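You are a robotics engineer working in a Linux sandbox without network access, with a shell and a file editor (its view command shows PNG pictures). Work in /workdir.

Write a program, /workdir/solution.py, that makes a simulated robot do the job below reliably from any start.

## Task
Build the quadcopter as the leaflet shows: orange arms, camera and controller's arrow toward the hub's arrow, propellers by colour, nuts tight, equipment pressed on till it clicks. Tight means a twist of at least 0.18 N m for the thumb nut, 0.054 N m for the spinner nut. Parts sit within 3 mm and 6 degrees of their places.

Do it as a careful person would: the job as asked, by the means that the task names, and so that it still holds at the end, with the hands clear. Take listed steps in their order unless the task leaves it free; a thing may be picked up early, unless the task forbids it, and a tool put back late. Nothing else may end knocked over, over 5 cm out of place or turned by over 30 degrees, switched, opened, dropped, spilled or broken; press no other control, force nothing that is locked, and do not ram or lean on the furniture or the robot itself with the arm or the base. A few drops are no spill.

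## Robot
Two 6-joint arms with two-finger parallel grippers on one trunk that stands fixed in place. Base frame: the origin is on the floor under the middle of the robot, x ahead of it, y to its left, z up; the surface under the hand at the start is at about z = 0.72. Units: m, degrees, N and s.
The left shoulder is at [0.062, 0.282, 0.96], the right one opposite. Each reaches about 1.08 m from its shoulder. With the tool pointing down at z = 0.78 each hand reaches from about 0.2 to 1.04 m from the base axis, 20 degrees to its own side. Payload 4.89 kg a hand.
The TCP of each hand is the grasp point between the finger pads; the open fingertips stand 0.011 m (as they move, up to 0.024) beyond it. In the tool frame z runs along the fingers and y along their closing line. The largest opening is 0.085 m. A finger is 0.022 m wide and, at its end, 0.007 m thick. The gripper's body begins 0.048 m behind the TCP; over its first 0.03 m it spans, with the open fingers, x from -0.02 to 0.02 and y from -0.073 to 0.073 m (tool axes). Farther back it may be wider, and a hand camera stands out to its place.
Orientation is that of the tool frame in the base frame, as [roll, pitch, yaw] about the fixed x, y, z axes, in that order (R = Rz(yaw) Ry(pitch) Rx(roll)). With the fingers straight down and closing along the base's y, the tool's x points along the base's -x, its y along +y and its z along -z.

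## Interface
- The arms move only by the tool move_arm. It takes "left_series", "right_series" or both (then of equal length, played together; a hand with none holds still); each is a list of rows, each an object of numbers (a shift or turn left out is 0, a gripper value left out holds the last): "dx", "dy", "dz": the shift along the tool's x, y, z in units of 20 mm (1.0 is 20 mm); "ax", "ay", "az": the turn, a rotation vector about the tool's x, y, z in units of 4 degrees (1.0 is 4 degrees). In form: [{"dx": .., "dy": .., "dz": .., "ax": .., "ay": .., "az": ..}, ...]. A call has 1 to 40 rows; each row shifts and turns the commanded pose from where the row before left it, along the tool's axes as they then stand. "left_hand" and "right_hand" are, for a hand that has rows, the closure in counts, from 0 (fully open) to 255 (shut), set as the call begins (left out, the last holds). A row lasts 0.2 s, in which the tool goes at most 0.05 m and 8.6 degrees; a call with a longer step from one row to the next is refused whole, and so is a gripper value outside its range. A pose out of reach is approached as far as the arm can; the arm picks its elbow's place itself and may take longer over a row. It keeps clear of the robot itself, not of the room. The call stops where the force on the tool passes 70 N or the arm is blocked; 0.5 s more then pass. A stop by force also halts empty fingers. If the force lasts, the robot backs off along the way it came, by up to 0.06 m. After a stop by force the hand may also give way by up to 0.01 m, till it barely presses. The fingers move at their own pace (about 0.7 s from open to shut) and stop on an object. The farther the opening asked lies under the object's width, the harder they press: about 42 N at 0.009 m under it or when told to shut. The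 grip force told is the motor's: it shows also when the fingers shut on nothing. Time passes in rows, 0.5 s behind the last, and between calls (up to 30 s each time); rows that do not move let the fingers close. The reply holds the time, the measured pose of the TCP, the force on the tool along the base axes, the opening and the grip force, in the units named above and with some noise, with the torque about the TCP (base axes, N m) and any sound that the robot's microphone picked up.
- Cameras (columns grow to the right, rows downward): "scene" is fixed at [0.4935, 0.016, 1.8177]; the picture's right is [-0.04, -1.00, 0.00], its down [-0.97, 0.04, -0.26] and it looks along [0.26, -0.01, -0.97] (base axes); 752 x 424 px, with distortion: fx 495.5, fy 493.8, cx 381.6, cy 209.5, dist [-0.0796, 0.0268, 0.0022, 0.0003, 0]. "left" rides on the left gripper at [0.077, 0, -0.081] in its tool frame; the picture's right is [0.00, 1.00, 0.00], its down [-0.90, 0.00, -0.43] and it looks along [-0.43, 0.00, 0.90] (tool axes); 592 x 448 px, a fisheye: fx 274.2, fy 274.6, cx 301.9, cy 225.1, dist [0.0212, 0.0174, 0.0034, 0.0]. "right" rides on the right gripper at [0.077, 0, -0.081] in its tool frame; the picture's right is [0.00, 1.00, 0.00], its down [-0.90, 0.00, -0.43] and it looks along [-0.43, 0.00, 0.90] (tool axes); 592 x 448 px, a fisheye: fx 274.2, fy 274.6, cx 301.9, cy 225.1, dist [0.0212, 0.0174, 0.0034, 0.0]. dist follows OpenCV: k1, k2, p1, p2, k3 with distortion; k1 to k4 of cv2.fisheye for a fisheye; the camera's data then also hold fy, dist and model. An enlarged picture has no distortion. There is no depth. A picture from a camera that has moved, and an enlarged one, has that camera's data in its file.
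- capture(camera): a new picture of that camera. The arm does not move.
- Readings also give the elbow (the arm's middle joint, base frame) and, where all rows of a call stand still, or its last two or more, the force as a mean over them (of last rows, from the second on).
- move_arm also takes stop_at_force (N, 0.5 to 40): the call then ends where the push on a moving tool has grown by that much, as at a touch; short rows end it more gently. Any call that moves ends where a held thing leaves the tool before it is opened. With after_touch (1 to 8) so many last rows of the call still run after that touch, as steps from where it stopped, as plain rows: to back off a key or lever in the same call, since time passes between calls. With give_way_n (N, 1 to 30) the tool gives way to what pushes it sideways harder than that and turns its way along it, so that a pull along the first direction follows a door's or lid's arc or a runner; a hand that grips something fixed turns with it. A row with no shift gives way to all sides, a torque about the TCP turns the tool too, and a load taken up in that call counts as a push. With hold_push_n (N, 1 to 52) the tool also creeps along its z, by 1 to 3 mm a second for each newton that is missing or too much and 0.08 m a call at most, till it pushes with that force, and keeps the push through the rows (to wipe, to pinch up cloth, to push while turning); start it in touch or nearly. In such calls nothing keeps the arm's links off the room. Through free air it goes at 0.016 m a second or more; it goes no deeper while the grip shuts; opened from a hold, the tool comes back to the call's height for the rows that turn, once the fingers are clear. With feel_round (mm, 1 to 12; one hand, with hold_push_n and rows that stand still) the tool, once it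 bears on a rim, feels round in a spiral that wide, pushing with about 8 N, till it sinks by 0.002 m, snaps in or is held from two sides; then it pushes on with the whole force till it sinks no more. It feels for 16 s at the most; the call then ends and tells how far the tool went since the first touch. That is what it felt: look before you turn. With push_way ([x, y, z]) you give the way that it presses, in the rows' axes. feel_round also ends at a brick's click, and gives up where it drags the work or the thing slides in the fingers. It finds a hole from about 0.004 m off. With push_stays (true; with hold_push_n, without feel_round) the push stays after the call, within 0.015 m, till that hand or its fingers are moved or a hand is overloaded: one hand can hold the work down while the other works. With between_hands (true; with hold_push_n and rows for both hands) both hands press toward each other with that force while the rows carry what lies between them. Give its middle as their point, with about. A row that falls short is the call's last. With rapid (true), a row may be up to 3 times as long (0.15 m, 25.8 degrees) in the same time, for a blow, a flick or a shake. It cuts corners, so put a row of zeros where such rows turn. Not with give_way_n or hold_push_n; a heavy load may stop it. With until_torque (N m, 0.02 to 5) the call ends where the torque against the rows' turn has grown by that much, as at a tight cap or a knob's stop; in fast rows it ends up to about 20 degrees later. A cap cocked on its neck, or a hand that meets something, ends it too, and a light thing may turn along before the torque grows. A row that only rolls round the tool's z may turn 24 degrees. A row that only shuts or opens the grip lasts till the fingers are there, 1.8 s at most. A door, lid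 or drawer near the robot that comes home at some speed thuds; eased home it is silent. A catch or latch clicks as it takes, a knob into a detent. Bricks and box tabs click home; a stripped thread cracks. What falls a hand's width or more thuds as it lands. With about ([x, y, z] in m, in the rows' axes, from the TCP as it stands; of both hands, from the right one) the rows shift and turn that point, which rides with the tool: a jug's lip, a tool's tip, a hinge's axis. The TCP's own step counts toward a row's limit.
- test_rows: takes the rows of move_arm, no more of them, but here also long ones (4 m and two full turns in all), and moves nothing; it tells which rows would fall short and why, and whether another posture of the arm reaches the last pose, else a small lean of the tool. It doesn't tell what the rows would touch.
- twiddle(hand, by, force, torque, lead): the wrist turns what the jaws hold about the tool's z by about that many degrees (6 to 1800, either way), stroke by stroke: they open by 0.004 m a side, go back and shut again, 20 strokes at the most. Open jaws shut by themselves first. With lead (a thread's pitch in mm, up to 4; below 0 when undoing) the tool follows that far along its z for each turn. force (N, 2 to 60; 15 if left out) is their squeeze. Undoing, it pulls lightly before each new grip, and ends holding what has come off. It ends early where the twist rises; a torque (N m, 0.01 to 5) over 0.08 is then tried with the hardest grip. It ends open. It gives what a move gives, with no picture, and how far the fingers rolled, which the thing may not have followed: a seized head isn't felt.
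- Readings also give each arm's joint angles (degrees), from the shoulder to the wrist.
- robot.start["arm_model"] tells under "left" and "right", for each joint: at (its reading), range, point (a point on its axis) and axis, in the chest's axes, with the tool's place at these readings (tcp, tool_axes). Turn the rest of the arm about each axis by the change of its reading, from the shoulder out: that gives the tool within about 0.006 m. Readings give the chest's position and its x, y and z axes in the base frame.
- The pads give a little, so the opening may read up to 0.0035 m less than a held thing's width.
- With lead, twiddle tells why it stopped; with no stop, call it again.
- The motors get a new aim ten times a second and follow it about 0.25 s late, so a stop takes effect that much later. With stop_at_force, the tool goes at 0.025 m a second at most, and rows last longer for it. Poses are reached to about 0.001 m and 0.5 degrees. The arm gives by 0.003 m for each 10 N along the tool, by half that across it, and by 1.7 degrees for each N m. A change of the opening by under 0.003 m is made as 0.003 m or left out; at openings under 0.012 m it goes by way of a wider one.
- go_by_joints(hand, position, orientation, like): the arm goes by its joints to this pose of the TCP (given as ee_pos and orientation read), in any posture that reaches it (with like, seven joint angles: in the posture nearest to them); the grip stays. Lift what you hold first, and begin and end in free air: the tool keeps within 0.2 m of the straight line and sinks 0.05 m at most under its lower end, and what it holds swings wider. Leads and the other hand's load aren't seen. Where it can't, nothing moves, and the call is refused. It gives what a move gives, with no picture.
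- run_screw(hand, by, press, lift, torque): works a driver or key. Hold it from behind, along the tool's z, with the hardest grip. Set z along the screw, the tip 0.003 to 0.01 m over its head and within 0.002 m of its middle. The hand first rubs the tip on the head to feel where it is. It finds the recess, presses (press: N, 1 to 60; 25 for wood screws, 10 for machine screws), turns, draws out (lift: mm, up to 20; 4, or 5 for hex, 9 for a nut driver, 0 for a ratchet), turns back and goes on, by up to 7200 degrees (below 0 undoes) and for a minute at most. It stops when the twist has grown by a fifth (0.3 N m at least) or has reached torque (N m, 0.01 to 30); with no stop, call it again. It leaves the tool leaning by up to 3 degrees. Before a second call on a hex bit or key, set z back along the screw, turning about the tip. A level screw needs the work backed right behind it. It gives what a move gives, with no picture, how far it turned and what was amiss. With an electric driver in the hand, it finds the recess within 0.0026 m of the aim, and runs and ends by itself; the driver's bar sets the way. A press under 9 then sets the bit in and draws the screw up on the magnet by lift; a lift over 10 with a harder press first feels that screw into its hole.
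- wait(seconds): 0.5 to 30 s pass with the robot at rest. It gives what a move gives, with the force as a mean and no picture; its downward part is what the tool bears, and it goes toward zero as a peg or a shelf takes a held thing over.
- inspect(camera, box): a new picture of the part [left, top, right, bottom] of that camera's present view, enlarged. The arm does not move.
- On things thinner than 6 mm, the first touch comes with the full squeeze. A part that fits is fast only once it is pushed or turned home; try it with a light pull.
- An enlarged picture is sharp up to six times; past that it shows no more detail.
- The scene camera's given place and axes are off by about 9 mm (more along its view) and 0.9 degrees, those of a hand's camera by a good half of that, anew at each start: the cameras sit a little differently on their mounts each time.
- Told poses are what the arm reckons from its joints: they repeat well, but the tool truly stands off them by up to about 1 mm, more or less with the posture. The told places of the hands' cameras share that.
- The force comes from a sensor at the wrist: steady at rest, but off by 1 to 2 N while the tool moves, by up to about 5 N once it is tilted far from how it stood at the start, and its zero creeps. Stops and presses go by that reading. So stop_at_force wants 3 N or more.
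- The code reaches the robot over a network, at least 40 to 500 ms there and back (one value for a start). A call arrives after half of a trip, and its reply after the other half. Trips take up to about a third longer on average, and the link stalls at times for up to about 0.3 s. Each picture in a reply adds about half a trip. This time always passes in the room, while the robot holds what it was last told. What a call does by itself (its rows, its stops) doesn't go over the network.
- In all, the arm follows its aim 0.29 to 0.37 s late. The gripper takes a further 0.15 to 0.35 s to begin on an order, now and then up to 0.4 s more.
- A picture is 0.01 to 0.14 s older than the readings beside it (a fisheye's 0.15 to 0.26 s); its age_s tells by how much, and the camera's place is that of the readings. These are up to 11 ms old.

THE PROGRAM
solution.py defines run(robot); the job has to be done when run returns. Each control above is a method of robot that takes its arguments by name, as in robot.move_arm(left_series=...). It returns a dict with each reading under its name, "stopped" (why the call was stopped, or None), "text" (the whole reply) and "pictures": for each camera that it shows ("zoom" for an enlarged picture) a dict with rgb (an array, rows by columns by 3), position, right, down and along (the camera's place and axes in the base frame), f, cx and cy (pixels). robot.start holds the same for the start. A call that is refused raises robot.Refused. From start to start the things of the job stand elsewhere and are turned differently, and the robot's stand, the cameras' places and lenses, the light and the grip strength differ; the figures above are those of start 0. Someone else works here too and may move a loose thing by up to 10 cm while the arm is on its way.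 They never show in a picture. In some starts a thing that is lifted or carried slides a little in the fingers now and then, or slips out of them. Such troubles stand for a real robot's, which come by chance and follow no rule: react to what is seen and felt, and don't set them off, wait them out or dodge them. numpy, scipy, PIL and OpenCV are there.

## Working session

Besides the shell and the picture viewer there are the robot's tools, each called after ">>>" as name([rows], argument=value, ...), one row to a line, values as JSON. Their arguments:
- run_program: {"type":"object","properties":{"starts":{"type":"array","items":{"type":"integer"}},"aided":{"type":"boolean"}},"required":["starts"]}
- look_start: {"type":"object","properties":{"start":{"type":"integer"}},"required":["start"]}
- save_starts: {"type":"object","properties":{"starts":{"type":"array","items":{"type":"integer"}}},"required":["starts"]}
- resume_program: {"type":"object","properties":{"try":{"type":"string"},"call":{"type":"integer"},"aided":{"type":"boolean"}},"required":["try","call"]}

Start 0 reads:
time: 0.0
left_ee_pos: [0.6498, 0.2954, 0.9988]
left_orientation: [-179.9, 0.0, -179.9]
left_ft_force: [0.0, 0.0, 0.0]
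left_ft_torque: [0.0, 0.0, 0.0]
left_width: 0.0852
left_grasp_force: 0.0
left_joint angles: [-1.0, 16.0, 0.0, 93.1, 109.1, 89.9, -0.9]
left_elbow: [0.177, 0.415, 1.3688]
right_ee_pos: [0.6544, -0.2656, 0.9707]
right_orientation: [180.0, 0.0, 179.9]
right_ft_force: [0.0, 0.0, 0.0]
right_ft_torque: [0.0, 0.0, 0.0]
right_width: 0.0852
right_grasp_force: 0.0
right_joint angles: [2.0, 18.8, 0.0, 93.7, 112.5, 90.0, 2.0]
right_elbow: [0.196, -0.4079, 1.3619]
chest position: [0.0001, 0.0, 0.9601]
chest axes: [[1.0, -0.0002, 0.0], [0.0002, 1.0, 0.0], [0.0, 0.0, 1.0]]
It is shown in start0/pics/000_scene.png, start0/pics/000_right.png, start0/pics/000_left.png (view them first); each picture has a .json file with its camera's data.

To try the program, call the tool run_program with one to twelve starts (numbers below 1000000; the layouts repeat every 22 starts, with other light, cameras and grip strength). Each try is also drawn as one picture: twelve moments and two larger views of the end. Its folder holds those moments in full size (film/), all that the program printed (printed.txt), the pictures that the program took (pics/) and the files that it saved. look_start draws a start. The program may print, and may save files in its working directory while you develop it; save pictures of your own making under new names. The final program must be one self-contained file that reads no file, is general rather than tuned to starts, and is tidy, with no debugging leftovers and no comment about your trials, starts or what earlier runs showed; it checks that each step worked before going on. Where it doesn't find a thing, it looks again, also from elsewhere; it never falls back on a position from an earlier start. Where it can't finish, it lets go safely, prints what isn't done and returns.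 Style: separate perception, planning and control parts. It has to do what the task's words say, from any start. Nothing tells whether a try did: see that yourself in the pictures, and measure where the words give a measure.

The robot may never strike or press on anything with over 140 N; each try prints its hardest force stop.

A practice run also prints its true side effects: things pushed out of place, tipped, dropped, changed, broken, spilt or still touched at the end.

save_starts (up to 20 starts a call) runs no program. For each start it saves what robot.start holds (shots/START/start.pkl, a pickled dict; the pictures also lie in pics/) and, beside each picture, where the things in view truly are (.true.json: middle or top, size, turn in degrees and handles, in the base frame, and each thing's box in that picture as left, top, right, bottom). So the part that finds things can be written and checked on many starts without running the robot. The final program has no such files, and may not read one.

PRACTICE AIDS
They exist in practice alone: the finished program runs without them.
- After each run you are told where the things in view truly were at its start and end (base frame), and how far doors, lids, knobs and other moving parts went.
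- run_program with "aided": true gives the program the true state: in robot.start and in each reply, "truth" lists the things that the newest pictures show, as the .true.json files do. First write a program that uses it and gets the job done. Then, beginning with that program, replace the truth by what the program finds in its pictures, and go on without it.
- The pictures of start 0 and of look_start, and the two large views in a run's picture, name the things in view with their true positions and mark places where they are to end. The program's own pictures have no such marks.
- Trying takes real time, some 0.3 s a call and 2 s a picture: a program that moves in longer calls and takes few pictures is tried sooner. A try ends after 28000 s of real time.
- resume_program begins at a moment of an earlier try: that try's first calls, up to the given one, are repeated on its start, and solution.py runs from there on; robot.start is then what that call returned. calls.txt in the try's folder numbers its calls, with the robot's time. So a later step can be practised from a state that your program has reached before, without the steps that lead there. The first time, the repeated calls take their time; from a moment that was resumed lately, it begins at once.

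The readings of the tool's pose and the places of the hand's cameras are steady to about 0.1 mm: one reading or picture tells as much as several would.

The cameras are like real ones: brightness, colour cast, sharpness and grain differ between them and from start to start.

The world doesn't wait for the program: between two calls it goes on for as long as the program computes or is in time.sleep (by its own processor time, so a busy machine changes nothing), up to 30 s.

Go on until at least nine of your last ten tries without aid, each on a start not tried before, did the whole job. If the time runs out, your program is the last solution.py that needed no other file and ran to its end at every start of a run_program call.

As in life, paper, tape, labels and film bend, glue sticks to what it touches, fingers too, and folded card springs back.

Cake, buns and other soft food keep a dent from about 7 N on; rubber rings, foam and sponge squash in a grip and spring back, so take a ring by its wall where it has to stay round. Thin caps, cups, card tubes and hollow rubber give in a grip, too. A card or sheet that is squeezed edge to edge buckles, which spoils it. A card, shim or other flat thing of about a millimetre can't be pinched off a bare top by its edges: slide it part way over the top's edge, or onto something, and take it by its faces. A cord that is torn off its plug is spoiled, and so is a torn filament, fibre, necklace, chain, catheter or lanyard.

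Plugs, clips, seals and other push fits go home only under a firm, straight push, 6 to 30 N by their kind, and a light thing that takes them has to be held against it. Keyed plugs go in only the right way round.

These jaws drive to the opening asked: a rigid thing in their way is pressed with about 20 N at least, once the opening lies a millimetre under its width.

```bash
cd /workdir; ls -laR . | head -50; for f in start0/pics/*.json; do echo $f; cat $f; echo; done; nproc; free -g; python3 -c "import cv2, scipy, numpy, PIL; print(cv2.__version__, scipy.__version__, numpy.__version__)"
```

```text
.:
total 16
drwxr-xr-x  4 agent agent 4096 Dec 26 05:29 .
drwxr-xr-x 22 root  root  4096 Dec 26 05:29 ..
drwxr-xr-x  2 agent agent 4096 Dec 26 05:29 pics
drwxr-xr-x  3 agent agent 4096 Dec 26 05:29 start0

./pics:
total 8
drwxr-xr-x 2 agent agent 4096 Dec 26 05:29 .
drwxr-xr-x 4 agent agent 4096 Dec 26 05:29 ..

./start0:
total 12
drwxr-xr-x 3 agent agent 4096 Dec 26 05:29 .
drwxr-xr-x 4 agent agent 4096 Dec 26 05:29 ..
drwxr-xr-x 2 agent agent 4096 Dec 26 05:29 pics

./start0/pics:
total 1208
drwxr-xr-x 2 agent agent   4096 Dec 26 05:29 .
drwxr-xr-x 3 agent agent   4096 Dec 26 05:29 ..
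-rw-r--r-- 1 agent agent    268 Jan  1  1970 000_left.json
-rw-r--r-- 1 agent agent 377836 Jan  1  1970 000_left.png
-rw-r--r-- 1 agent agent    266 Jan  1  1970 000_right.json
-rw-r--r-- 1 agent agent 378262 Jan  1  1970 000_right.png
-rw-r--r-- 1 agent agent    276 Jan  1  1970 000_scene.json
-rw-r--r-- 1 agent agent 451187 Jan  1  1970 000_scene.png
start0/pics/000_left.json
{"position": [0.5715, 0.2955, 1.0801], "right": [-0.0021, 1.0, -0.0006], "down": [0.9025, 0.0022, 0.4306], "along": [0.4306, 0.0004, -0.9025], "f": 274.2, "cx": 301.9, "cy": 225.1, "fy": 274.6, "dist": [0.0212, 0.0174, 0.0034, 0.0], "model": "fisheye", "age_s": 0.212}
start0/pics/000_right.json
{"position": [0.5771, -0.2653, 1.0515], "right": [0.0006, 1.0, 0.001], "down": [0.9024, -0.001, 0.4309], "along": [0.4309, 0.0007, -0.9024], "f": 274.2, "cx": 301.9, "cy": 225.1, "fy": 274.6, "dist": [0.0212, 0.0174, 0.0034, 0.0], "model": "fisheye", "age_s": 0.174}
start0/pics/000_scene.json
{"position": [0.4935, 0.016, 1.8177], "right": [-0.0417, -0.9991, 0.0], "down": [-0.9655, 0.0403, -0.2573], "along": [0.2571, -0.0107, -0.9663], "f": 495.5, "cx": 381.6, "cy": 209.5, "fy": 493.8, "dist": [-0.0796, 0.0268, 0.0022, 0.0003, 0], "model": "radial", "age_s": 0.037}
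2
               total        used        free      shared  buff/cache   available
Mem:               3           0           3           0           0           3
Swap:              0           0           0
4.12.0 1.16.1 2.3.5
```

View /workdir/start0/pics/000_scene.png

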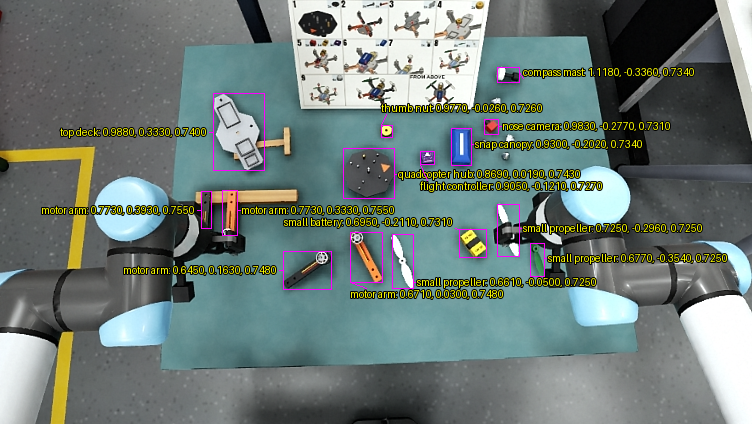

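View /workdir/start0/pics/000_right.png

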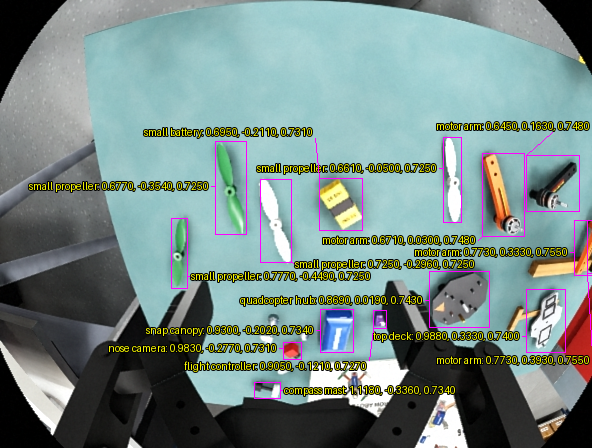

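View /workdir/start0/pics/000_left.png

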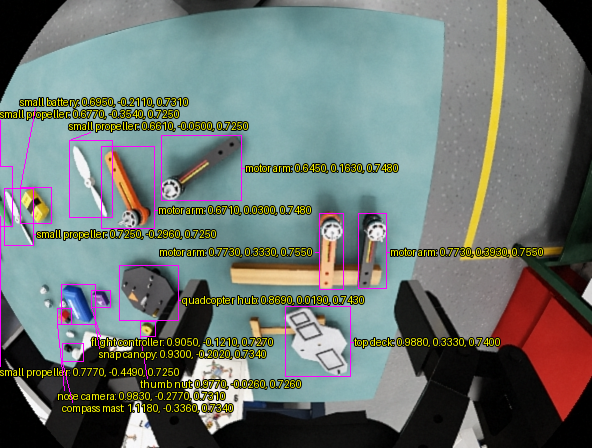

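>>> save_starts(starts=[0,1,2,3,4,5,6,7,8,9,10,11,12,13,14,15,16,17,18,19])

```text
shots/0: start.pkl, pics/000_scene.true.json, pics/000_right.true.json, pics/000_left.true.json
shots/1: start.pkl, pics/000_scene.true.json, pics/000_right.true.json, pics/000_left.true.json
shots/2: start.pkl, pics/000_scene.true.json, pics/000_right.true.json, pics/000_left.true.json
shots/3: start.pkl, pics/000_scene.true.json, pics/000_right.true.json, pics/000_left.true.json
shots/4: start.pkl, pics/000_scene.true.json, pics/000_right.true.json, pics/000_left.true.json
shots/5: start.pkl, pics/000_scene.true.json, pics/000_right.true.json, pics/000_left.true.json
shots/6: start.pkl, pics/000_scene.true.json, pics/000_right.true.json, pics/000_left.true.json
shots/7: start.pkl, pics/000_scene.true.json, pics/000_right.true.json, pics/000_left.true.json
shots/8: start.pkl, pics/000_scene.true.json, pics/000_right.true.json, pics/000_left.true.json
shots/9: start.pkl, pics/000_scene.true.json, pics/000_right.true.json, pics/000_left.true.json
shots/10: start.pkl, pics/000_scene.true.json, pics/000_right.true.json, pics/000_left.true.json
shots/11: start.pkl, pics/000_scene.true.json, pics/000_right.true.json, pics/000_left.true.json
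shots/12: start.pkl, pics/000_scene.true.json, pics/000_right.true.json, pics/000_left.true.json
shots/13: start.pkl, pics/000_scene.true.json, pics/000_right.true.json, pics/000_left.true.json
shots/14: start.pkl, pics/000_scene.true.json, pics/000_right.true.json, pics/000_left.true.json
shots/15: start.pkl, pics/000_scene.true.json, pics/000_right.true.json, pics/000_left.true.json
shots/16: start.pkl, pics/000_scene.true.json, pics/000_right.true.json, pics/000_left.true.json
shots/17: start.pkl, pics/000_scene.true.json, pics/000_right.true.json, pics/000_left.true.json
shots/18: start.pkl, pics/000_scene.true.json, pics/000_right.true.json, pics/000_left.true.json
shots/19: start.pkl, pics/000_scene.true.json, pics/000_right.true.json, pics/000_left.true.json
```

>>> look_start(start=1)

```text
time: 0.0
left_ee_pos: [0.6115, 0.1692, 0.9784]
left_orientation: [180.0, 0.0, 179.9]
left_ft_force: [0.0, 0.0, 0.0]
left_ft_torque: [0.0, 0.0, 0.0]
left_width: 0.0851
left_grasp_force: 0.0
left_joint angles: [11.7, 17.3, 0.0, 94.4, 111.8, 90.0, 11.5]
left_elbow: [0.1829, 0.388, 1.366]
right_ee_pos: [0.6031, -0.4039, 1.0647]
right_orientation: [180.0, 0.0, -180.0]
right_ft_force: [0.0, 0.0, 0.0]
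right_ft_torque: [0.0, 0.0, 0.0]
right_width: 0.0851
right_grasp_force: 0.1
right_joint angles: [-12.6, 5.7, 0.0, 95.5, 101.3, 90.0, -12.6]
right_elbow: [0.103, -0.4219, 1.3829]
chest position: [-0.0001, -0.0, 0.9601]
chest axes: [[1.0, 0.0, 0.0], [0.0, 1.0, 0.0], [0.0, 0.0, 1.0]]
pictures: runs/002_start1/pics/000_scene.png, runs/002_start1/pics/000_right.png, runs/002_start1/pics/000_left.png
```

```bash
cd /workdir; ls -R shots/0 runs; python3 -c "
import json
for t in json.load(open('shots/0/pics/000_scene.true.json')): print(t)
" || cat shots/0/pics/000_scene.true.json; python3 -c "
import pickle
s=pickle.load(open('shots/0/start.pkl','rb'))
for k,v in s.items():
    if k!='pictures': print(k, v)
for k,v in s['pictures'].items():
    print(k,{a:b for a,b in v.items() if a!='rgb'})
"
```

```text
runs:
002_start1

runs/002_start1:
pics

runs/002_start1/pics:
000_left.json
000_left.png
000_right.json
000_right.png
000_scene.json
000_scene.png

shots/0:
pics
start.pkl

shots/0/pics:
000_left.json
000_left.png
000_left.true.json
000_right.json
000_right.png
000_right.true.json
000_scene.json
000_scene.png
000_scene.true.json
time_s
things
stopped None
text time: 0.0
left_ee_pos: [0.6498, 0.2954, 0.9988]
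left_orientation: [-179.9, 0.0, -179.9]
left_ft_force: [0.0, 0.0, 0.0]
left_ft_torque: [0.0, 0.0, 0.0]
left_width: 0.0852
left_grasp_force: 0.0
left_joint angles: [-1.0, 16.0, 0.0, 93.1, 109.1, 89.9, -0.9]
left_elbow: [0.177, 0.415, 1.3688]
right_ee_pos: [0.6544, -0.2656, 0.9707]
right_orientation: [180.0, 0.0, 179.9]
right_ft_force: [0.0, 0.0, 0.0]
right_ft_torque: [0.0, 0.0, 0.0]
right_width: 0.0852
right_grasp_force: 0.0
right_joint angles: [2.0, 18.8, 0.0, 93.7, 112.5, 90.0, 2.0]
right_elbow: [0.196, -0.4079, 1.3619]
chest position: [0.0001, 0.0, 0.9601]
chest axes: [[1.0, -0.0002, 0.0], [0.0002, 1.0, 0.0], [0.0, 0.0, 1.0]]
time 0.0
left_ee_pos [0.6498, 0.2954, 0.9988]
left_orientation [-179.9, 0.0, -179.9]
left_ft_force [0.0, 0.0, 0.0]
left_ft_torque [0.0, 0.0, 0.0]
left_width 0.0852
left_grasp_force 0.0
left_joint angles [-1.0, 16.0, 0.0, 93.1, 109.1, 89.9, -0.9]
left_elbow [0.177, 0.415, 1.3688]
right_ee_pos [0.6544, -0.2656, 0.9707]
right_orientation [180.0, 0.0, 179.9]
right_ft_force [0.0, 0.0, 0.0]
right_ft_torque [0.0, 0.0, 0.0]
right_width 0.0852
right_grasp_force 0.0
right_joint angles [2.0, 18.8, 0.0, 93.7, 112.5, 90.0, 2.0]
right_elbow [0.196, -0.4079, 1.3619]
chest position [0.0001, 0.0, 0.9601]
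chest axes [[1.0, -0.0002, 0.0], [0.0002, 1.0, 0.0], [0.0, 0.0, 1.0]]
arm_model {'left': {'at': [-0.96, 15.96, 0.0, 93.07, 109.05, 89.95, -0.9], 'range': [[-170.0, 170.0], [-95.0, 112.0], [0.0, 0.0], [2.0, 164.0], [-66.0, 273.0], [-170.0, 170.0], [-175.0, 175.0]], 'point': [[0.06, 0.42, 0.0], [0.0623, 0.282, 0.0], [0.0623, 0.282, 0.0], [0.177, 0.415, 0.4086], [0.5475, 0.4212, 0.2808], [0.5496, 0.2942, 0.2808], [0.6497, 0.2958, 0.1808]], 'axis': [[0.0, 0.0, -1.0], [-0.0168, 0.9999, 0.0], [0.0, 0.0, 0.0], [-0.0168, 0.9999, 0.0], [0.0168, -0.9999, 0.0], [0.9999, 0.0168, 0.0004], [-0.0004, 0.0009, 1.0]], 'slides': [False, False, False, False, False, False, False], 'tcp': [0.6497, 0.2957, 0.0388], 'tool_axes': [[-1.0, -0.0012, -0.0004], [-0.0012, 1.0, -0.0009], [0.0004, -0.0009, -1.0]]}, 'right': {'at': [1.95, 18.79, 0.0, 93.66, 112.48, 89.98, 2.03], 'range': [[-170.0, 170.0], [-95.0, 112.0], [0.0, 0.0], [2.0, 164.0], [-66.0, 273.0], [-170.0, 170.0], [-175.0, 175.0]], 'point': [[0.06, -0.42, 0.0], [0.0553, -0.2821, 0.0], [0.0553, -0.2821, 0.0], [0.1966, -0.4083, 0.4023], [0.5587, -0.396, 0.2527], [0.5543, -0.2691, 0.2527], [0.6543, -0.2656, 0.1527]], 'axis': [[0.0, 0.0, 1.0], [-0.034, 0.9994, 0.0], [0.0, 0.0, 0.0], [-0.034, 0.9994, 0.0], [0.034, -0.9994, 0.0], [-0.9994, -0.034, -0.0006], [0.0006, 0.0004, -1.0]], 'slides': [False, False, False, False, False, False, False], 'tcp': [0.6544, -0.2656, 0.0107], 'tool_axes': [[-1.0, 0.0013, -0.0006], [0.0013, 1.0, 0.0004], [0.0006, 0.0004, -1.0]]}}
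scene {'position': array([0.4935, 0.016 , 1.8177]), 'right': array([-0.0417, -0.9991,  0.    ]), 'down': array([-0.9655,  0.0403, -0.2573]), 'along': array([ 0.2571, -0.0107, -0.9663]), 'f': 495.5, 'cx': 381.6, 'cy': 209.5, 'fy': 493.8, 'dist': array([-0.0796,  0.0268,  0.0022,  0.0003,  0.    ]), 'model': 'radial', 'age_s': 0.037}
right {'position': array([ 0.5771, -0.2653,  1.0515]), 'right': array([6.e-04, 1.e+00, 1.e-03]), 'down': array([ 0.9024, -0.001 ,  0.4309]), 'along': array([ 4.309e-01,  7.000e-04, -9.024e-01]), 'f': 274.2, 'cx': 301.9, 'cy': 225.1, 'fy': 274.6, 'dist': array([0.0212, 0.0174, 0.0034, 0.    ]), 'model': 'fisheye', 'age_s': 0.174}
left {'position': array([0.5715, 0.2955, 1.0801]), 'right': array([-2.1e-03,  1.0e+00, -6.0e-04]), 'down': array([0.9025, 0.0022, 0.4306]), 'along': array([ 4.306e-01,  4.000e-04, -9.025e-01]), 'f': 274.2, 'cx': 301.9, 'cy': 225.1, 'fy': 274.6, 'dist': array([0.0212, 0.0174, 0.0034, 0.    ]), 'model': 'fisheye', 'age_s': 0.212}
```

View /workdir/runs/002_start1/pics/000_scene.png

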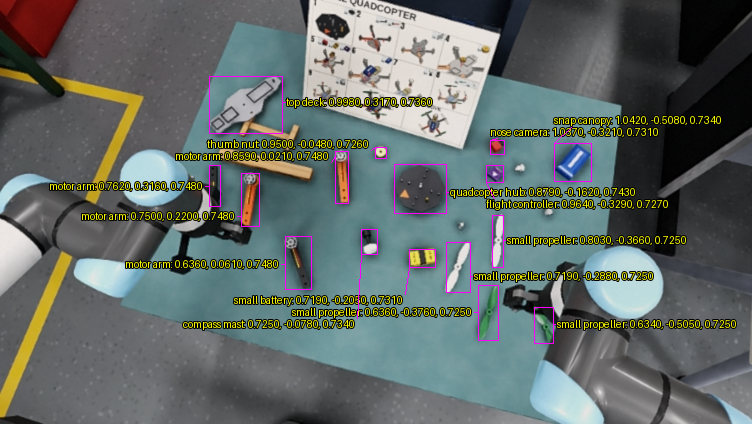

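```bash
cd /workdir; python3 -c "
import json
for s in (0,1):
  d=json.load(open(f'shots/{s}/pics/000_scene.true.json'))
  for t in d['things']: print(t)
  print()
"
python3 - <<'E'
import json,collections
for s in range(20):
    names=collections.Counter()
    seen=set()
    for c in ('scene','left','right'):
        d=json.load(open(f'/workdir/shots/{s}/pics/000_{c}.true.json'))
        for t in d['things']:
            k=(t['name'],tuple(t.get('middle',t.get('top'))))
            if k not in seen: seen.add(k); names[t['name']]+=1
    print(s,dict(names))
E
```

```text
{'name': 'quadcopter hub', 'centre': [0.869, 0.019, 0.743], 'size': [0.111, 0.111, 0.047], 'yaw': 16.0, 'tilt': 0, 'foot_top_z': [0.72, 0.767], 'box': [343, 148, 394, 198]}
{'name': 'motor arm', 'centre': [0.671, 0.03, 0.748], 'size': [0.122, 0.029, 0.071], 'yaw': 26.0, 'tilt': 11, 'foot_top_z': [0.701, 0.794], 'box': [350, 232, 382, 282]}
{'name': 'motor arm', 'centre': [0.773, 0.333, 0.755], 'size': [0.122, 0.029, 0.071], 'yaw': 179.0, 'tilt': 0, 'foot_top_z': [0.72, 0.791], 'box': [222, 190, 237, 235]}
{'name': 'motor arm', 'centre': [0.645, 0.163, 0.748], 'size': [0.122, 0.029, 0.071], 'yaw': -59.0, 'tilt': 11, 'foot_top_z': [0.701, 0.794], 'box': [283, 251, 331, 289]}
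{'name': 'motor arm', 'centre': [0.773, 0.393, 0.755], 'size': [0.122, 0.029, 0.071], 'yaw': 179.0, 'tilt': 0, 'foot_top_z': [0.72, 0.791], 'box': [201, 191, 211, 228]}
{'name': 'top deck', 'centre': [0.988, 0.333, 0.74], 'size': [0.096, 0.21, 0.016], 'yaw': -63.0, 'tilt': 0, 'foot_top_z': [0.732, 0.748], 'box': [213, 93, 264, 170]}
{'name': 'small propeller', 'centre': [0.661, -0.05, 0.725], 'size': [0.127, 0.018, 0.011], 'yaw': 17.0, 'tilt': 0, 'foot_top_z': [0.72, 0.731], 'box': [392, 234, 413, 288]}
{'name': 'small propeller', 'centre': [0.677, -0.354, 0.725], 'size': [0.127, 0.018, 0.011], 'yaw': -172.0, 'tilt': 0, 'foot_top_z': [0.72, 0.731], 'box': [530, 243, 544, 276]}
{'name': 'small propeller', 'centre': [0.725, -0.296, 0.725], 'size': [0.127, 0.018, 0.011], 'yaw': 14.0, 'tilt': 0, 'foot_top_z': [0.72, 0.731], 'box': [497, 204, 519, 256]}
{'name': 'small propeller', 'centre': [0.777, -0.449, 0.725], 'size': [0.127, 0.018, 0.011], 'yaw': 163.0, 'tilt': 0, 'foot_top_z': [0.72, 0.731]}
{'name': 'thumb nut', 'centre': [0.977, -0.026, 0.726], 'size': [0.026, 0.026, 0.013], 'yaw': -40.0, 'tilt': 0, 'foot_top_z': [0.72, 0.733], 'box': [381, 125, 392, 137]}
{'name': 'flight controller', 'centre': [0.905, -0.121, 0.727], 'size': [0.028, 0.028, 0.015], 'yaw': 93.0, 'tilt': 0, 'foot_top_z': [0.72, 0.735], 'box': [420, 151, 434, 164]}
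{'name': 'small battery', 'centre': [0.695, -0.211, 0.731], 'size': [0.03, 0.056, 0.022], 'yaw': -56.0, 'tilt': 0, 'foot_top_z': [0.72, 0.742], 'box': [459, 229, 486, 257]}
{'name': 'nose camera', 'centre': [0.983, -0.277, 0.731], 'size': [0.022, 0.029, 0.022], 'yaw': 128.0, 'tilt': 0, 'foot_top_z': [0.72, 0.742], 'box': [484, 119, 498, 134]}
{'name': 'snap canopy', 'centre': [0.93, -0.202, 0.734], 'size': [0.044, 0.086, 0.028], 'yaw': -93.0, 'tilt': 0, 'foot_top_z': [0.72, 0.748], 'box': [451, 128, 471, 165]}
{'name': 'compass mast', 'centre': [1.118, -0.336, 0.734], 'size': [0.032, 0.032, 0.053], 'yaw': -178.0, 'tilt': 83, 'foot_top_z': [0.708, 0.759], 'box': [497, 67, 519, 82]}

{'name': 'quadcopter hub', 'centre': [0.879, -0.162, 0.743], 'size': [0.111, 0.111, 0.047], 'yaw': -142.0, 'tilt': 0, 'foot_top_z': [0.72, 0.767], 'box': [394, 164, 446, 213]}
{'name': 'motor arm', 'centre': [0.859, 0.021, 0.748], 'size': [0.122, 0.029, 0.071], 'yaw': 20.0, 'tilt': 11, 'foot_top_z': [0.701, 0.794], 'box': [335, 151, 348, 203]}
{'name': 'motor arm', 'centre': [0.75, 0.22, 0.748], 'size': [0.122, 0.029, 0.071], 'yaw': 8.0, 'tilt': 11, 'foot_top_z': [0.701, 0.794], 'box': [241, 173, 259, 226]}
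{'name': 'motor arm', 'centre': [0.636, 0.061, 0.748], 'size': [0.122, 0.029, 0.071], 'yaw': 34.0, 'tilt': 11, 'foot_top_z': [0.701, 0.794], 'box': [285, 236, 311, 289]}
{'name': 'motor arm', 'centre': [0.762, 0.316, 0.748], 'size': [0.122, 0.029, 0.071], 'yaw': -157.0, 'tilt': 11, 'foot_top_z': [0.701, 0.794], 'box': [209, 165, 220, 206]}
{'name': 'top deck', 'centre': [0.998, 0.317, 0.736], 'size': [0.096, 0.21, 0.016], 'yaw': -123.0, 'tilt': 9, 'foot_top_z': [0.72, 0.752], 'box': [209, 76, 282, 133]}
{'name': 'small propeller', 'centre': [0.719, -0.288, 0.725], 'size': [0.127, 0.018, 0.011], 'yaw': -11.0, 'tilt': 0, 'foot_top_z': [0.72, 0.731], 'box': [446, 242, 470, 292]}
{'name': 'small propeller', 'centre': [0.636, -0.376, 0.725], 'size': [0.127, 0.018, 0.011], 'yaw': -6.0, 'tilt': 0, 'foot_top_z': [0.72, 0.731], 'box': [478, 285, 498, 340]}
{'name': 'small propeller', 'centre': [0.803, -0.366, 0.725], 'size': [0.127, 0.018, 0.011], 'yaw': 4.0, 'tilt': 0, 'foot_top_z': [0.72, 0.731], 'box': [492, 215, 503, 267]}
{'name': 'small propeller', 'centre': [0.634, -0.505, 0.725], 'size': [0.127, 0.018, 0.011], 'yaw': -143.0, 'tilt': 0, 'foot_top_z': [0.72, 0.731], 'box': [534, 307, 553, 343]}
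{'name': 'thumb nut', 'centre': [0.95, -0.048, 0.726], 'size': [0.026, 0.026, 0.013], 'yaw': -11.0, 'tilt': 0, 'foot_top_z': [0.72, 0.733], 'box': [375, 147, 386, 158]}
{'name': 'flight controller', 'centre': [0.964, -0.329, 0.727], 'size': [0.028, 0.028, 0.015], 'yaw': -117.0, 'tilt': 0, 'foot_top_z': [0.72, 0.735], 'box': [486, 165, 503, 182]}
{'name': 'small battery', 'centre': [0.719, -0.205, 0.731], 'size': [0.03, 0.056, 0.022], 'yaw': 23.0, 'tilt': 0, 'foot_top_z': [0.72, 0.742], 'box': [409, 249, 435, 267]}
{'name': 'nose camera', 'centre': [1.037, -0.321, 0.731], 'size': [0.022, 0.029, 0.022], 'yaw': 44.0, 'tilt': 0, 'foot_top_z': [0.72, 0.742], 'box': [490, 140, 504, 154]}
{'name': 'snap canopy', 'centre': [1.042, -0.508, 0.734], 'size': [0.044, 0.086, 0.028], 'yaw': -118.0, 'tilt': 0, 'foot_top_z': [0.72, 0.748], 'box': [554, 143, 591, 181]}
{'name': 'compass mast', 'centre': [0.725, -0.078, 0.734], 'size': [0.032, 0.032, 0.053], 'yaw': -49.0, 'tilt': 83, 'foot_top_z': [0.708, 0.759], 'box': [361, 229, 377, 254]}
Traceback (most recent call last):
  File "<stdin>", line 8, in <module>
TypeError: 'NoneType' object is not iterable
```

```bash
cd /workdir; mkdir -p v; python3 - <<'E'
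import pickle,cv2,numpy as np
ims=[]
for s in range(20):
    d=pickle.load(open(f'shots/{s}/start.pkl','rb'))
    im=d['pictures']['scene']['rgb'][:,:,::-1].copy()
    cv2.putText(im,str(s),(10,30),0,1,(0,255,255),2)
    ims.append(im)
for k in range(0,20,4):
    cv2.imwrite(f'v/m{k//4}.png',np.vstack([np.hstack(ims[k:k+2]),np.hstack(ims[k+2:k+4])]))
E
```

```text
(no output)
```

View /workdir/v/m0.png

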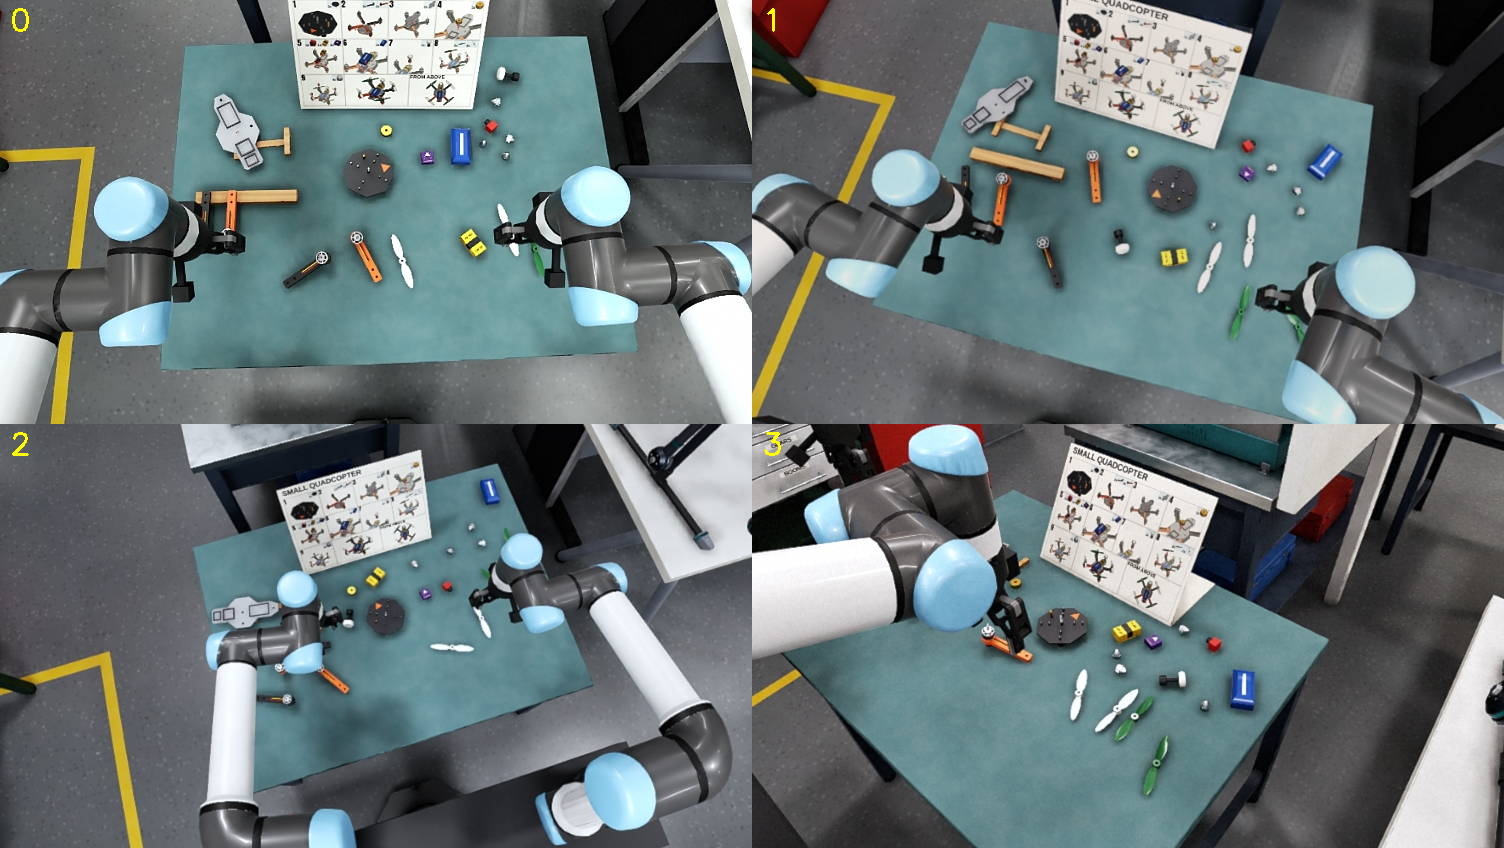

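View /workdir/v/m1.png

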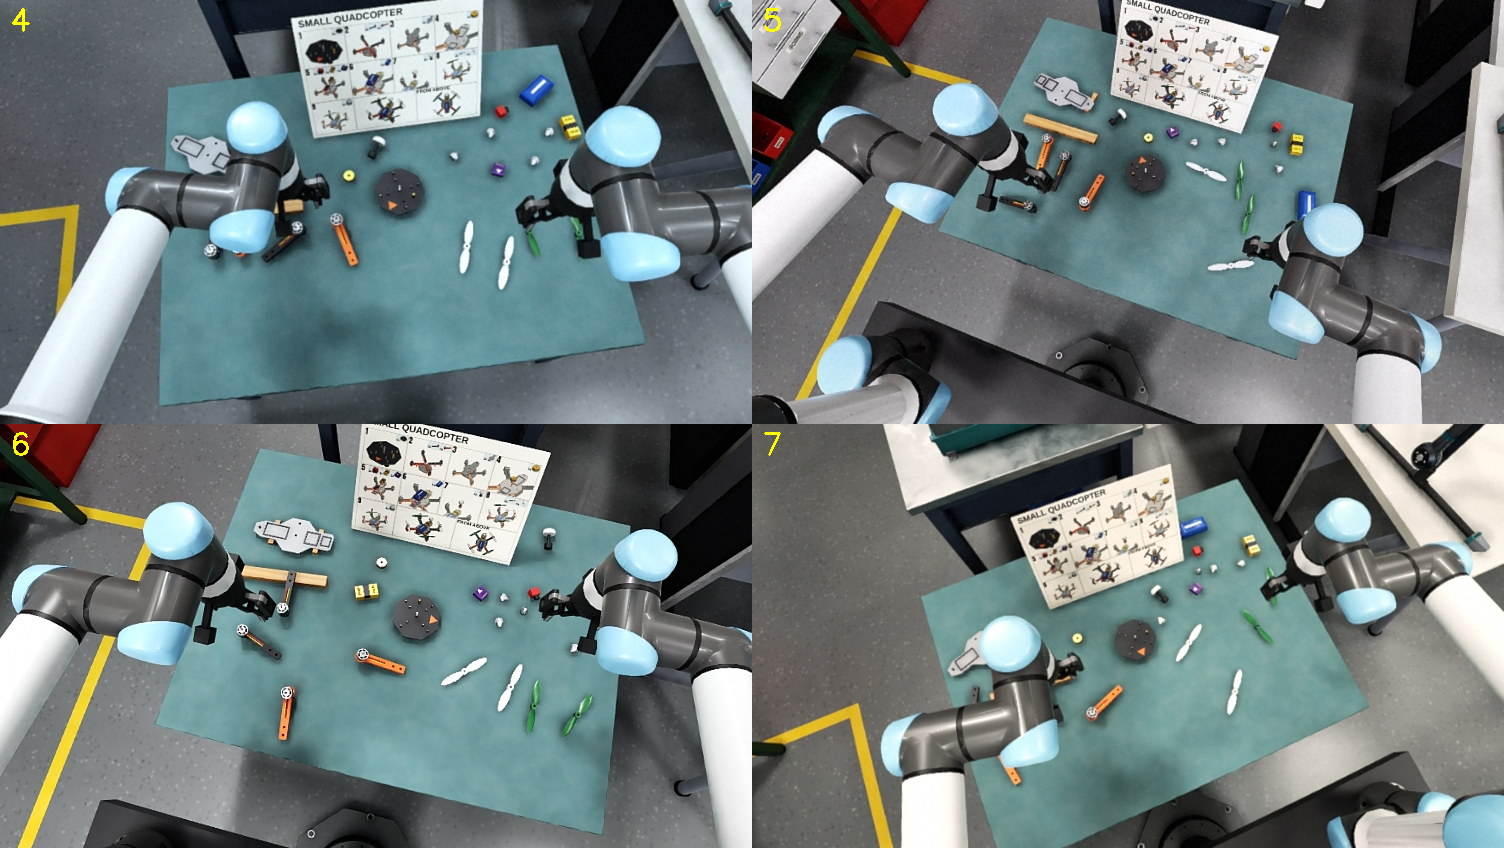

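```bash
cd /workdir; python3 - <<'E'
import json,collections
for s in range(20):
    things={}
    for c in ('scene','left','right'):
        d=json.load(open(f'/workdir/shots/{s}/pics/000_{c}.true.json'))
        for t in d['things']:
            things[(t['name'],tuple(t['centre']))]=t
    print(s,len(things),' | '.join(f"{t['name'].split()[-1][:4]} {t['centre'][0]:.2f},{t['centre'][1]:.2f} y{t['yaw']:.0f}"+(f" t{t['tilt']}" if t['tilt'] else '') for t in things.values()))
E
```

```text
0 16 hub 0.87,0.02 y16 | arm 0.67,0.03 y26 t11 | arm 0.77,0.33 y179 | arm 0.65,0.16 y-59 t11 | arm 0.77,0.39 y179 | deck 0.99,0.33 y-63 | prop 0.66,-0.05 y17 | prop 0.68,-0.35 y-172 | prop 0.72,-0.30 y14 | prop 0.78,-0.45 y163 | nut 0.98,-0.03 y-40 | cont 0.91,-0.12 y93 | batt 0.69,-0.21 y-56 | came 0.98,-0.28 y128 | cano 0.93,-0.20 y-93 | mast 1.12,-0.34 y-178 t83
1 16 hub 0.88,-0.16 y-142 | arm 0.86,0.02 y20 t11 | arm 0.75,0.22 y8 t11 | arm 0.64,0.06 y34 t11 | arm 0.76,0.32 y-157 t11 | deck 1.00,0.32 y-123 t9 | prop 0.72,-0.29 y-11 | prop 0.64,-0.38 y-6 | prop 0.80,-0.37 y4 | prop 0.63,-0.51 y-143 | nut 0.95,-0.05 y-11 | cont 0.96,-0.33 y-117 | batt 0.72,-0.20 y23 | came 1.04,-0.32 y44 | cano 1.04,-0.51 y-118 | mast 0.72,-0.08 y-49 t83
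2 16 hub 0.72,-0.04 y109 | arm 0.59,0.17 y35 t11 | arm 0.70,0.30 y-178 | arm 0.69,0.20 y85 t11 | arm 0.58,0.34 y-113 t11 | deck 0.86,0.37 y169 t6 | prop 0.57,-0.20 y69 | prop 0.73,-0.40 y25 | prop 0.63,-0.31 y4 | prop 0.84,-0.48 y-15 | nut 0.84,0.04 y-176 | cont 0.76,-0.18 y98 | batt 0.85,-0.05 y-146 | came 0.76,-0.25 y-70 | cano 1.04,-0.49 y-96 | mast 0.75,0.07 y-101 t83
3 16 hub 0.79,-0.18 y85 | arm 0.66,-0.13 y104 t11 | arm 0.66,0.15 y-157 | arm 0.68,0.09 y-157 | arm 0.63,0.20 y-157 | deck 0.88,0.24 y9 t5 | prop 0.67,-0.34 y32 | prop 0.70,-0.46 y4 | prop 0.69,-0.42 y0 | prop 0.64,-0.55 y19 | nut 0.83,0.02 y6 | cont 0.88,-0.36 y72 | batt 0.86,-0.30 y-111 | came 0.95,-0.47 y173 | cano 0.88,-0.59 y-61 | mast 0.81,-0.46 y49 t83
4 16 hub 0.76,-0.08 y-124 | arm 0.65,0.06 y16 t11 | arm 0.70,0.29 y180 | arm 0.66,0.20 y-59 t11 | arm 0.70,0.35 y180 | deck 0.92,0.38 y-34 t6 | prop 0.60,-0.21 y-19 | prop 0.62,-0.36 y7 | prop 0.56,-0.30 y157 | prop 0.60,-0.48 y-4 | nut 0.81,0.03 y-144 | cont 0.78,-0.33 y-113 | batt 0.88,-0.53 y98 | came 0.94,-0.37 y17 | cano 0.99,-0.47 y38 | mast 0.88,-0.04 y69 t83
5 16 hub 0.74,0.02 y122 | arm 0.64,0.15 y174 t11 | arm 0.70,0.33 y4 t11 | arm 0.67,0.26 y-3 t11 | arm 0.54,0.34 y-89 t11 | deck 0.92,0.35 y169 | prop 0.81,-0.14 y-97 | prop 0.82,-0.24 y10 | prop 0.57,-0.28 y-64 | prop 0.73,-0.29 y2 | nut 0.86,0.05 y-88 | cont 0.90,-0.01 y139 | batt 0.98,-0.37 y-81 | came 1.01,-0.30 y-111 | cano 0.80,-0.44 y101 | mast 0.89,0.16 y71 t83
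6 16 hub 0.74,-0.00 y2 | arm 0.61,0.05 y87 t11 | arm 0.44,0.24 y7 t11 | arm 0.72,0.32 y-175 | arm 0.58,0.35 y70 t11 | deck 0.89,0.35 y0 | prop 0.63,-0.14 y133 | prop 0.59,-0.32 y-2 | prop 0.62,-0.26 y-16 | prop 0.59,-0.42 y153 | nut 0.86,0.11 y-108 | cont 0.84,-0.15 y150 | batt 0.78,0.13 y23 | came 0.87,-0.28 y-59 | cano 0.91,-0.45 y-84 | mast 1.03,-0.29 y107 t83
7 16 hub 0.71,-0.05 y-85 | arm 0.58,0.10 y113 t11 | arm 0.54,0.39 y9 t11 | arm 0.65,0.23 y175 | arm 0.71,0.43 y158 t11 | deck 0.86,0.36 y18 t10 | prop 0.65,-0.18 y123 | prop 0.62,-0.38 y15 | prop 0.47,-0.24 y-41 | prop 0.71,-0.48 y-20 | nut 0.78,0.10 y-79 | cont 0.79,-0.27 y-153 | batt 0.85,-0.48 y-94 | came 0.90,-0.33 y-5 | cano 0.98,-0.35 y0 | mast 0.81,-0.17 y122 t83
8 16 hub 0.72,0.13 y-132 | arm 0.74,0.25 y176 | arm 0.75,0.37 y176 | arm 0.52,0.24 y71 t11 | arm 0.64,0.50 y-136 t11 | deck 0.99,0.37 y-87 t5 | prop 0.69,-0.11 y151 | prop 0.82,-0.21 y-3 | prop 0.67,-0.24 y-82 | prop 0.77,-0.33 y54 | nut 0.92,0.21 y106 | cont 0.83,-0.00 y-86 | batt 0.62,-0.36 y21 | came 0.92,-0.28 y150 | cano 0.95,-0.14 y-3 | mast 0.86,-0.08 y171 t83
9 16 hub 0.71,-0.12 y65 | arm 0.65,-0.01 y-177 t11 | arm 0.51,0.28 y-38 t11 | arm 0.64,0.14 y-3 t11 | arm 0.70,0.30 y180 | deck 0.90,0.34 y-65 t9 | prop 0.56,-0.20 y-115 | prop 0.60,-0.41 y167 | prop 0.78,-0.26 y-25 | prop 0.77,-0.53 y-144 | nut 0.84,0.06 y-95 | cont 0.88,-0.24 y177 | batt 0.86,-0.04 y13 | came 1.04,-0.37 y-138 | cano 0.97,-0.47 y-128 | mast 0.69,0.07 y-95 t83
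10 16 hub 0.76,0.07 y43 | arm 0.55,0.17 y26 t11 | arm 0.71,0.37 y179 | arm 0.71,0.31 y179 | arm 0.55,0.30 y-73 t11 | deck 0.92,0.31 y-155 | prop 0.68,-0.14 y81 | prop 0.55,-0.29 y-56 | prop 0.71,-0.25 y-1 | prop 0.81,-0.41 y176 | nut 0.82,-0.04 y98 | cont 0.89,-0.10 y-131 | batt 0.80,-0.13 y23 | came 0.88,-0.27 y-124 | cano 0.69,-0.33 y-12 | mast 0.96,-0.34 y-14 t83
11 16 hub 0.77,0.05 y72 | arm 0.69,0.17 y161 t11 | arm 0.68,0.42 y-85 t11 | arm 0.78,0.29 y178 | arm 0.79,0.41 y178 | deck 1.01,0.36 y79 t4 | prop 0.64,-0.04 y-120 | prop 0.64,-0.19 y162 | prop 0.69,-0.28 y28 | prop 0.62,-0.43 y37 | nut 0.94,0.09 y86 | cont 0.80,-0.07 y-160 | batt 0.99,-0.32 y149 | came 0.87,-0.28 y-98 | cano 0.98,-0.43 y-148 | mast 0.94,-0.10 y7 t83
12 16 hub 0.87,-0.12 y-75 | arm 0.77,0.06 y89 t11 | arm 0.73,0.27 y177 t11 | arm 0.72,0.19 y-11 t11 | arm 0.57,0.32 y-22 t11 | deck 1.07,0.21 y-93 t2 | prop 0.77,-0.24 y-2 | prop 0.82,-0.41 y-4 | prop 0.87,-0.31 y22 | prop 0.79,-0.45 y0 | nut 0.88,0.06 y-125 | cont 0.99,-0.21 y131 | batt 0.68,-0.57 y-76 | came 1.04,-0.37 y-5 | cano 0.87,-0.56 y117 | mast 0.97,-0.00 y-112 t83
13 16 hub 0.78,-0.07 y-93 | arm 0.63,0.00 y26 t11 | arm 0.76,0.23 y-177 | arm 0.77,0.17 y-177 | arm 0.76,0.29 y-177 | deck 0.90,0.15 y178 | prop 0.82,-0.22 y173 | prop 0.74,-0.41 y-17 | prop 0.70,-0.32 y180 | prop 0.73,-0.49 y-7 | nut 0.89,-0.11 y-20 | cont 0.94,-0.33 y-89 | batt 1.09,-0.47 y-139 | came 1.03,-0.43 y-177 | cano 0.96,-0.55 y-120 | mast 0.82,-0.29 y2 t83
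14 16 hub 0.75,0.08 y-106 | arm 0.73,0.24 y-171 | arm 0.54,0.30 y-83 t11 | arm 0.72,0.30 y-171 | arm 0.71,0.41 y-171 | deck 0.94,0.39 y-5 t8 | prop 0.64,-0.09 y170 | prop 0.65,-0.18 y20 | prop 0.70,-0.29 y28 | prop 0.76,-0.41 y34 | nut 0.88,0.09 y-31 | cont 0.78,-0.13 y-175 | batt 1.05,-0.28 y-135 | came 0.92,-0.28 y5 | cano 1.05,-0.38 y117 | mast 0.77,-0.04 y-80 t83
15 16 hub 0.88,-0.15 y81 | arm 0.74,-0.06 y88 t11 | arm 0.80,0.20 y180 | arm 0.80,0.14 y180 | arm 0.67,0.28 y-78 t11 | deck 1.05,0.24 y-138 | prop 0.71,-0.30 y21 | prop 0.76,-0.48 y-20 | prop 0.71,-0.39 y-3 | prop 0.64,-0.50 y64 | nut 0.87,-0.05 y149 | cont 0.93,-0.27 y-26 | batt 0.84,-0.56 y-7 | came 0.96,-0.51 y6 | cano 1.07,-0.53 y-30 | mast 0.63,-0.22 y-93 t83
16 16 hub 0.82,-0.13 y-8 | arm 0.70,0.12 y-173 t11 | arm 0.60,0.32 y-56 t11 | arm 0.75,0.18 y180 | arm 0.75,0.30 y180 | deck 0.90,0.27 y165 | prop 0.69,-0.25 y178 | prop 0.68,-0.43 y-1 | prop 0.66,-0.35 y14 | prop 0.74,-0.54 y43 | nut 0.83,0.04 y-176 | cont 0.90,-0.23 y124 | batt 1.04,-0.33 y84 | came 0.90,-0.30 y-65 | cano 0.97,-0.52 y-39 | mast 0.75,0.03 y46 t83
17 16 hub 0.78,-0.05 y-87 | arm 0.67,0.08 y157 | arm 0.72,0.20 y157 | arm 0.70,0.14 y157 | arm 0.66,0.34 y112 t11 | deck 1.04,0.24 y91 t8 | prop 0.70,-0.22 y-36 | prop 0.83,-0.43 y4 | prop 0.77,-0.33 y-2 | prop 0.74,-0.52 y18 | nut 0.92,-0.03 y-12 | cont 0.93,-0.15 y-114 | batt 0.64,-0.44 y19 | came 0.92,-0.30 y-37 | cano 0.89,-0.56 y78 | mast 0.86,0.04 y-160 t83
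18 16 hub 0.82,-0.12 y-159 | arm 0.69,0.06 y66 t11 | arm 0.82,0.19 y-174 | arm 0.82,0.13 y-174 | arm 0.60,0.14 y-73 t11 | deck 1.06,0.26 y123 t5 | prop 0.75,-0.31 y-17 | prop 0.74,-0.48 y-16 | prop 0.70,-0.38 y6 | prop 0.73,-0.60 y-66 | nut 0.82,0.01 y12 | cont 0.96,-0.23 y-104 | batt 0.89,-0.24 y172 | came 0.97,-0.33 y-151 | cano 1.09,-0.57 y-28 | mast 1.04,-0.45 y18 t83
19 16 hub 0.68,0.13 y31 | arm 0.71,0.26 y-179 | arm 0.55,0.35 y172 t11 | arm 0.71,0.32 y-179 | arm 0.60,0.50 y10 t11 | deck 1.01,0.38 y83 t7 | prop 0.67,-0.06 y-130 | prop 0.59,-0.24 y-89 | prop 0.69,-0.22 y12 | prop 0.67,-0.37 y87 | nut 0.85,0.21 y34 | cont 0.85,-0.05 y-82 | batt 1.01,-0.23 y56 | came 0.81,-0.16 y-76 | cano 0.96,-0.35 y-90 | mast 0.79,0.08 y180 t83
```

```bash
cd /workdir; cat > solution.py <<'E'
import os
def run(robot):
    print(os.getcwd(), os.listdir('.'))
    r=robot.inspect(camera='scene', box=[280,0,500,160])
    print(r['text']); print({k:(v if k!='rgb' else v.shape) for k,v in r['pictures']['zoom'].items()})
    for y in (25,60,95):
        for x in (292,385):
            r=robot.inspect(camera='scene', box=[x,y-5,x+100,y+45])
    print([a for a in dir(robot)])
    print(robot.start.get('truth'))
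E
```

```text
(no output)
```

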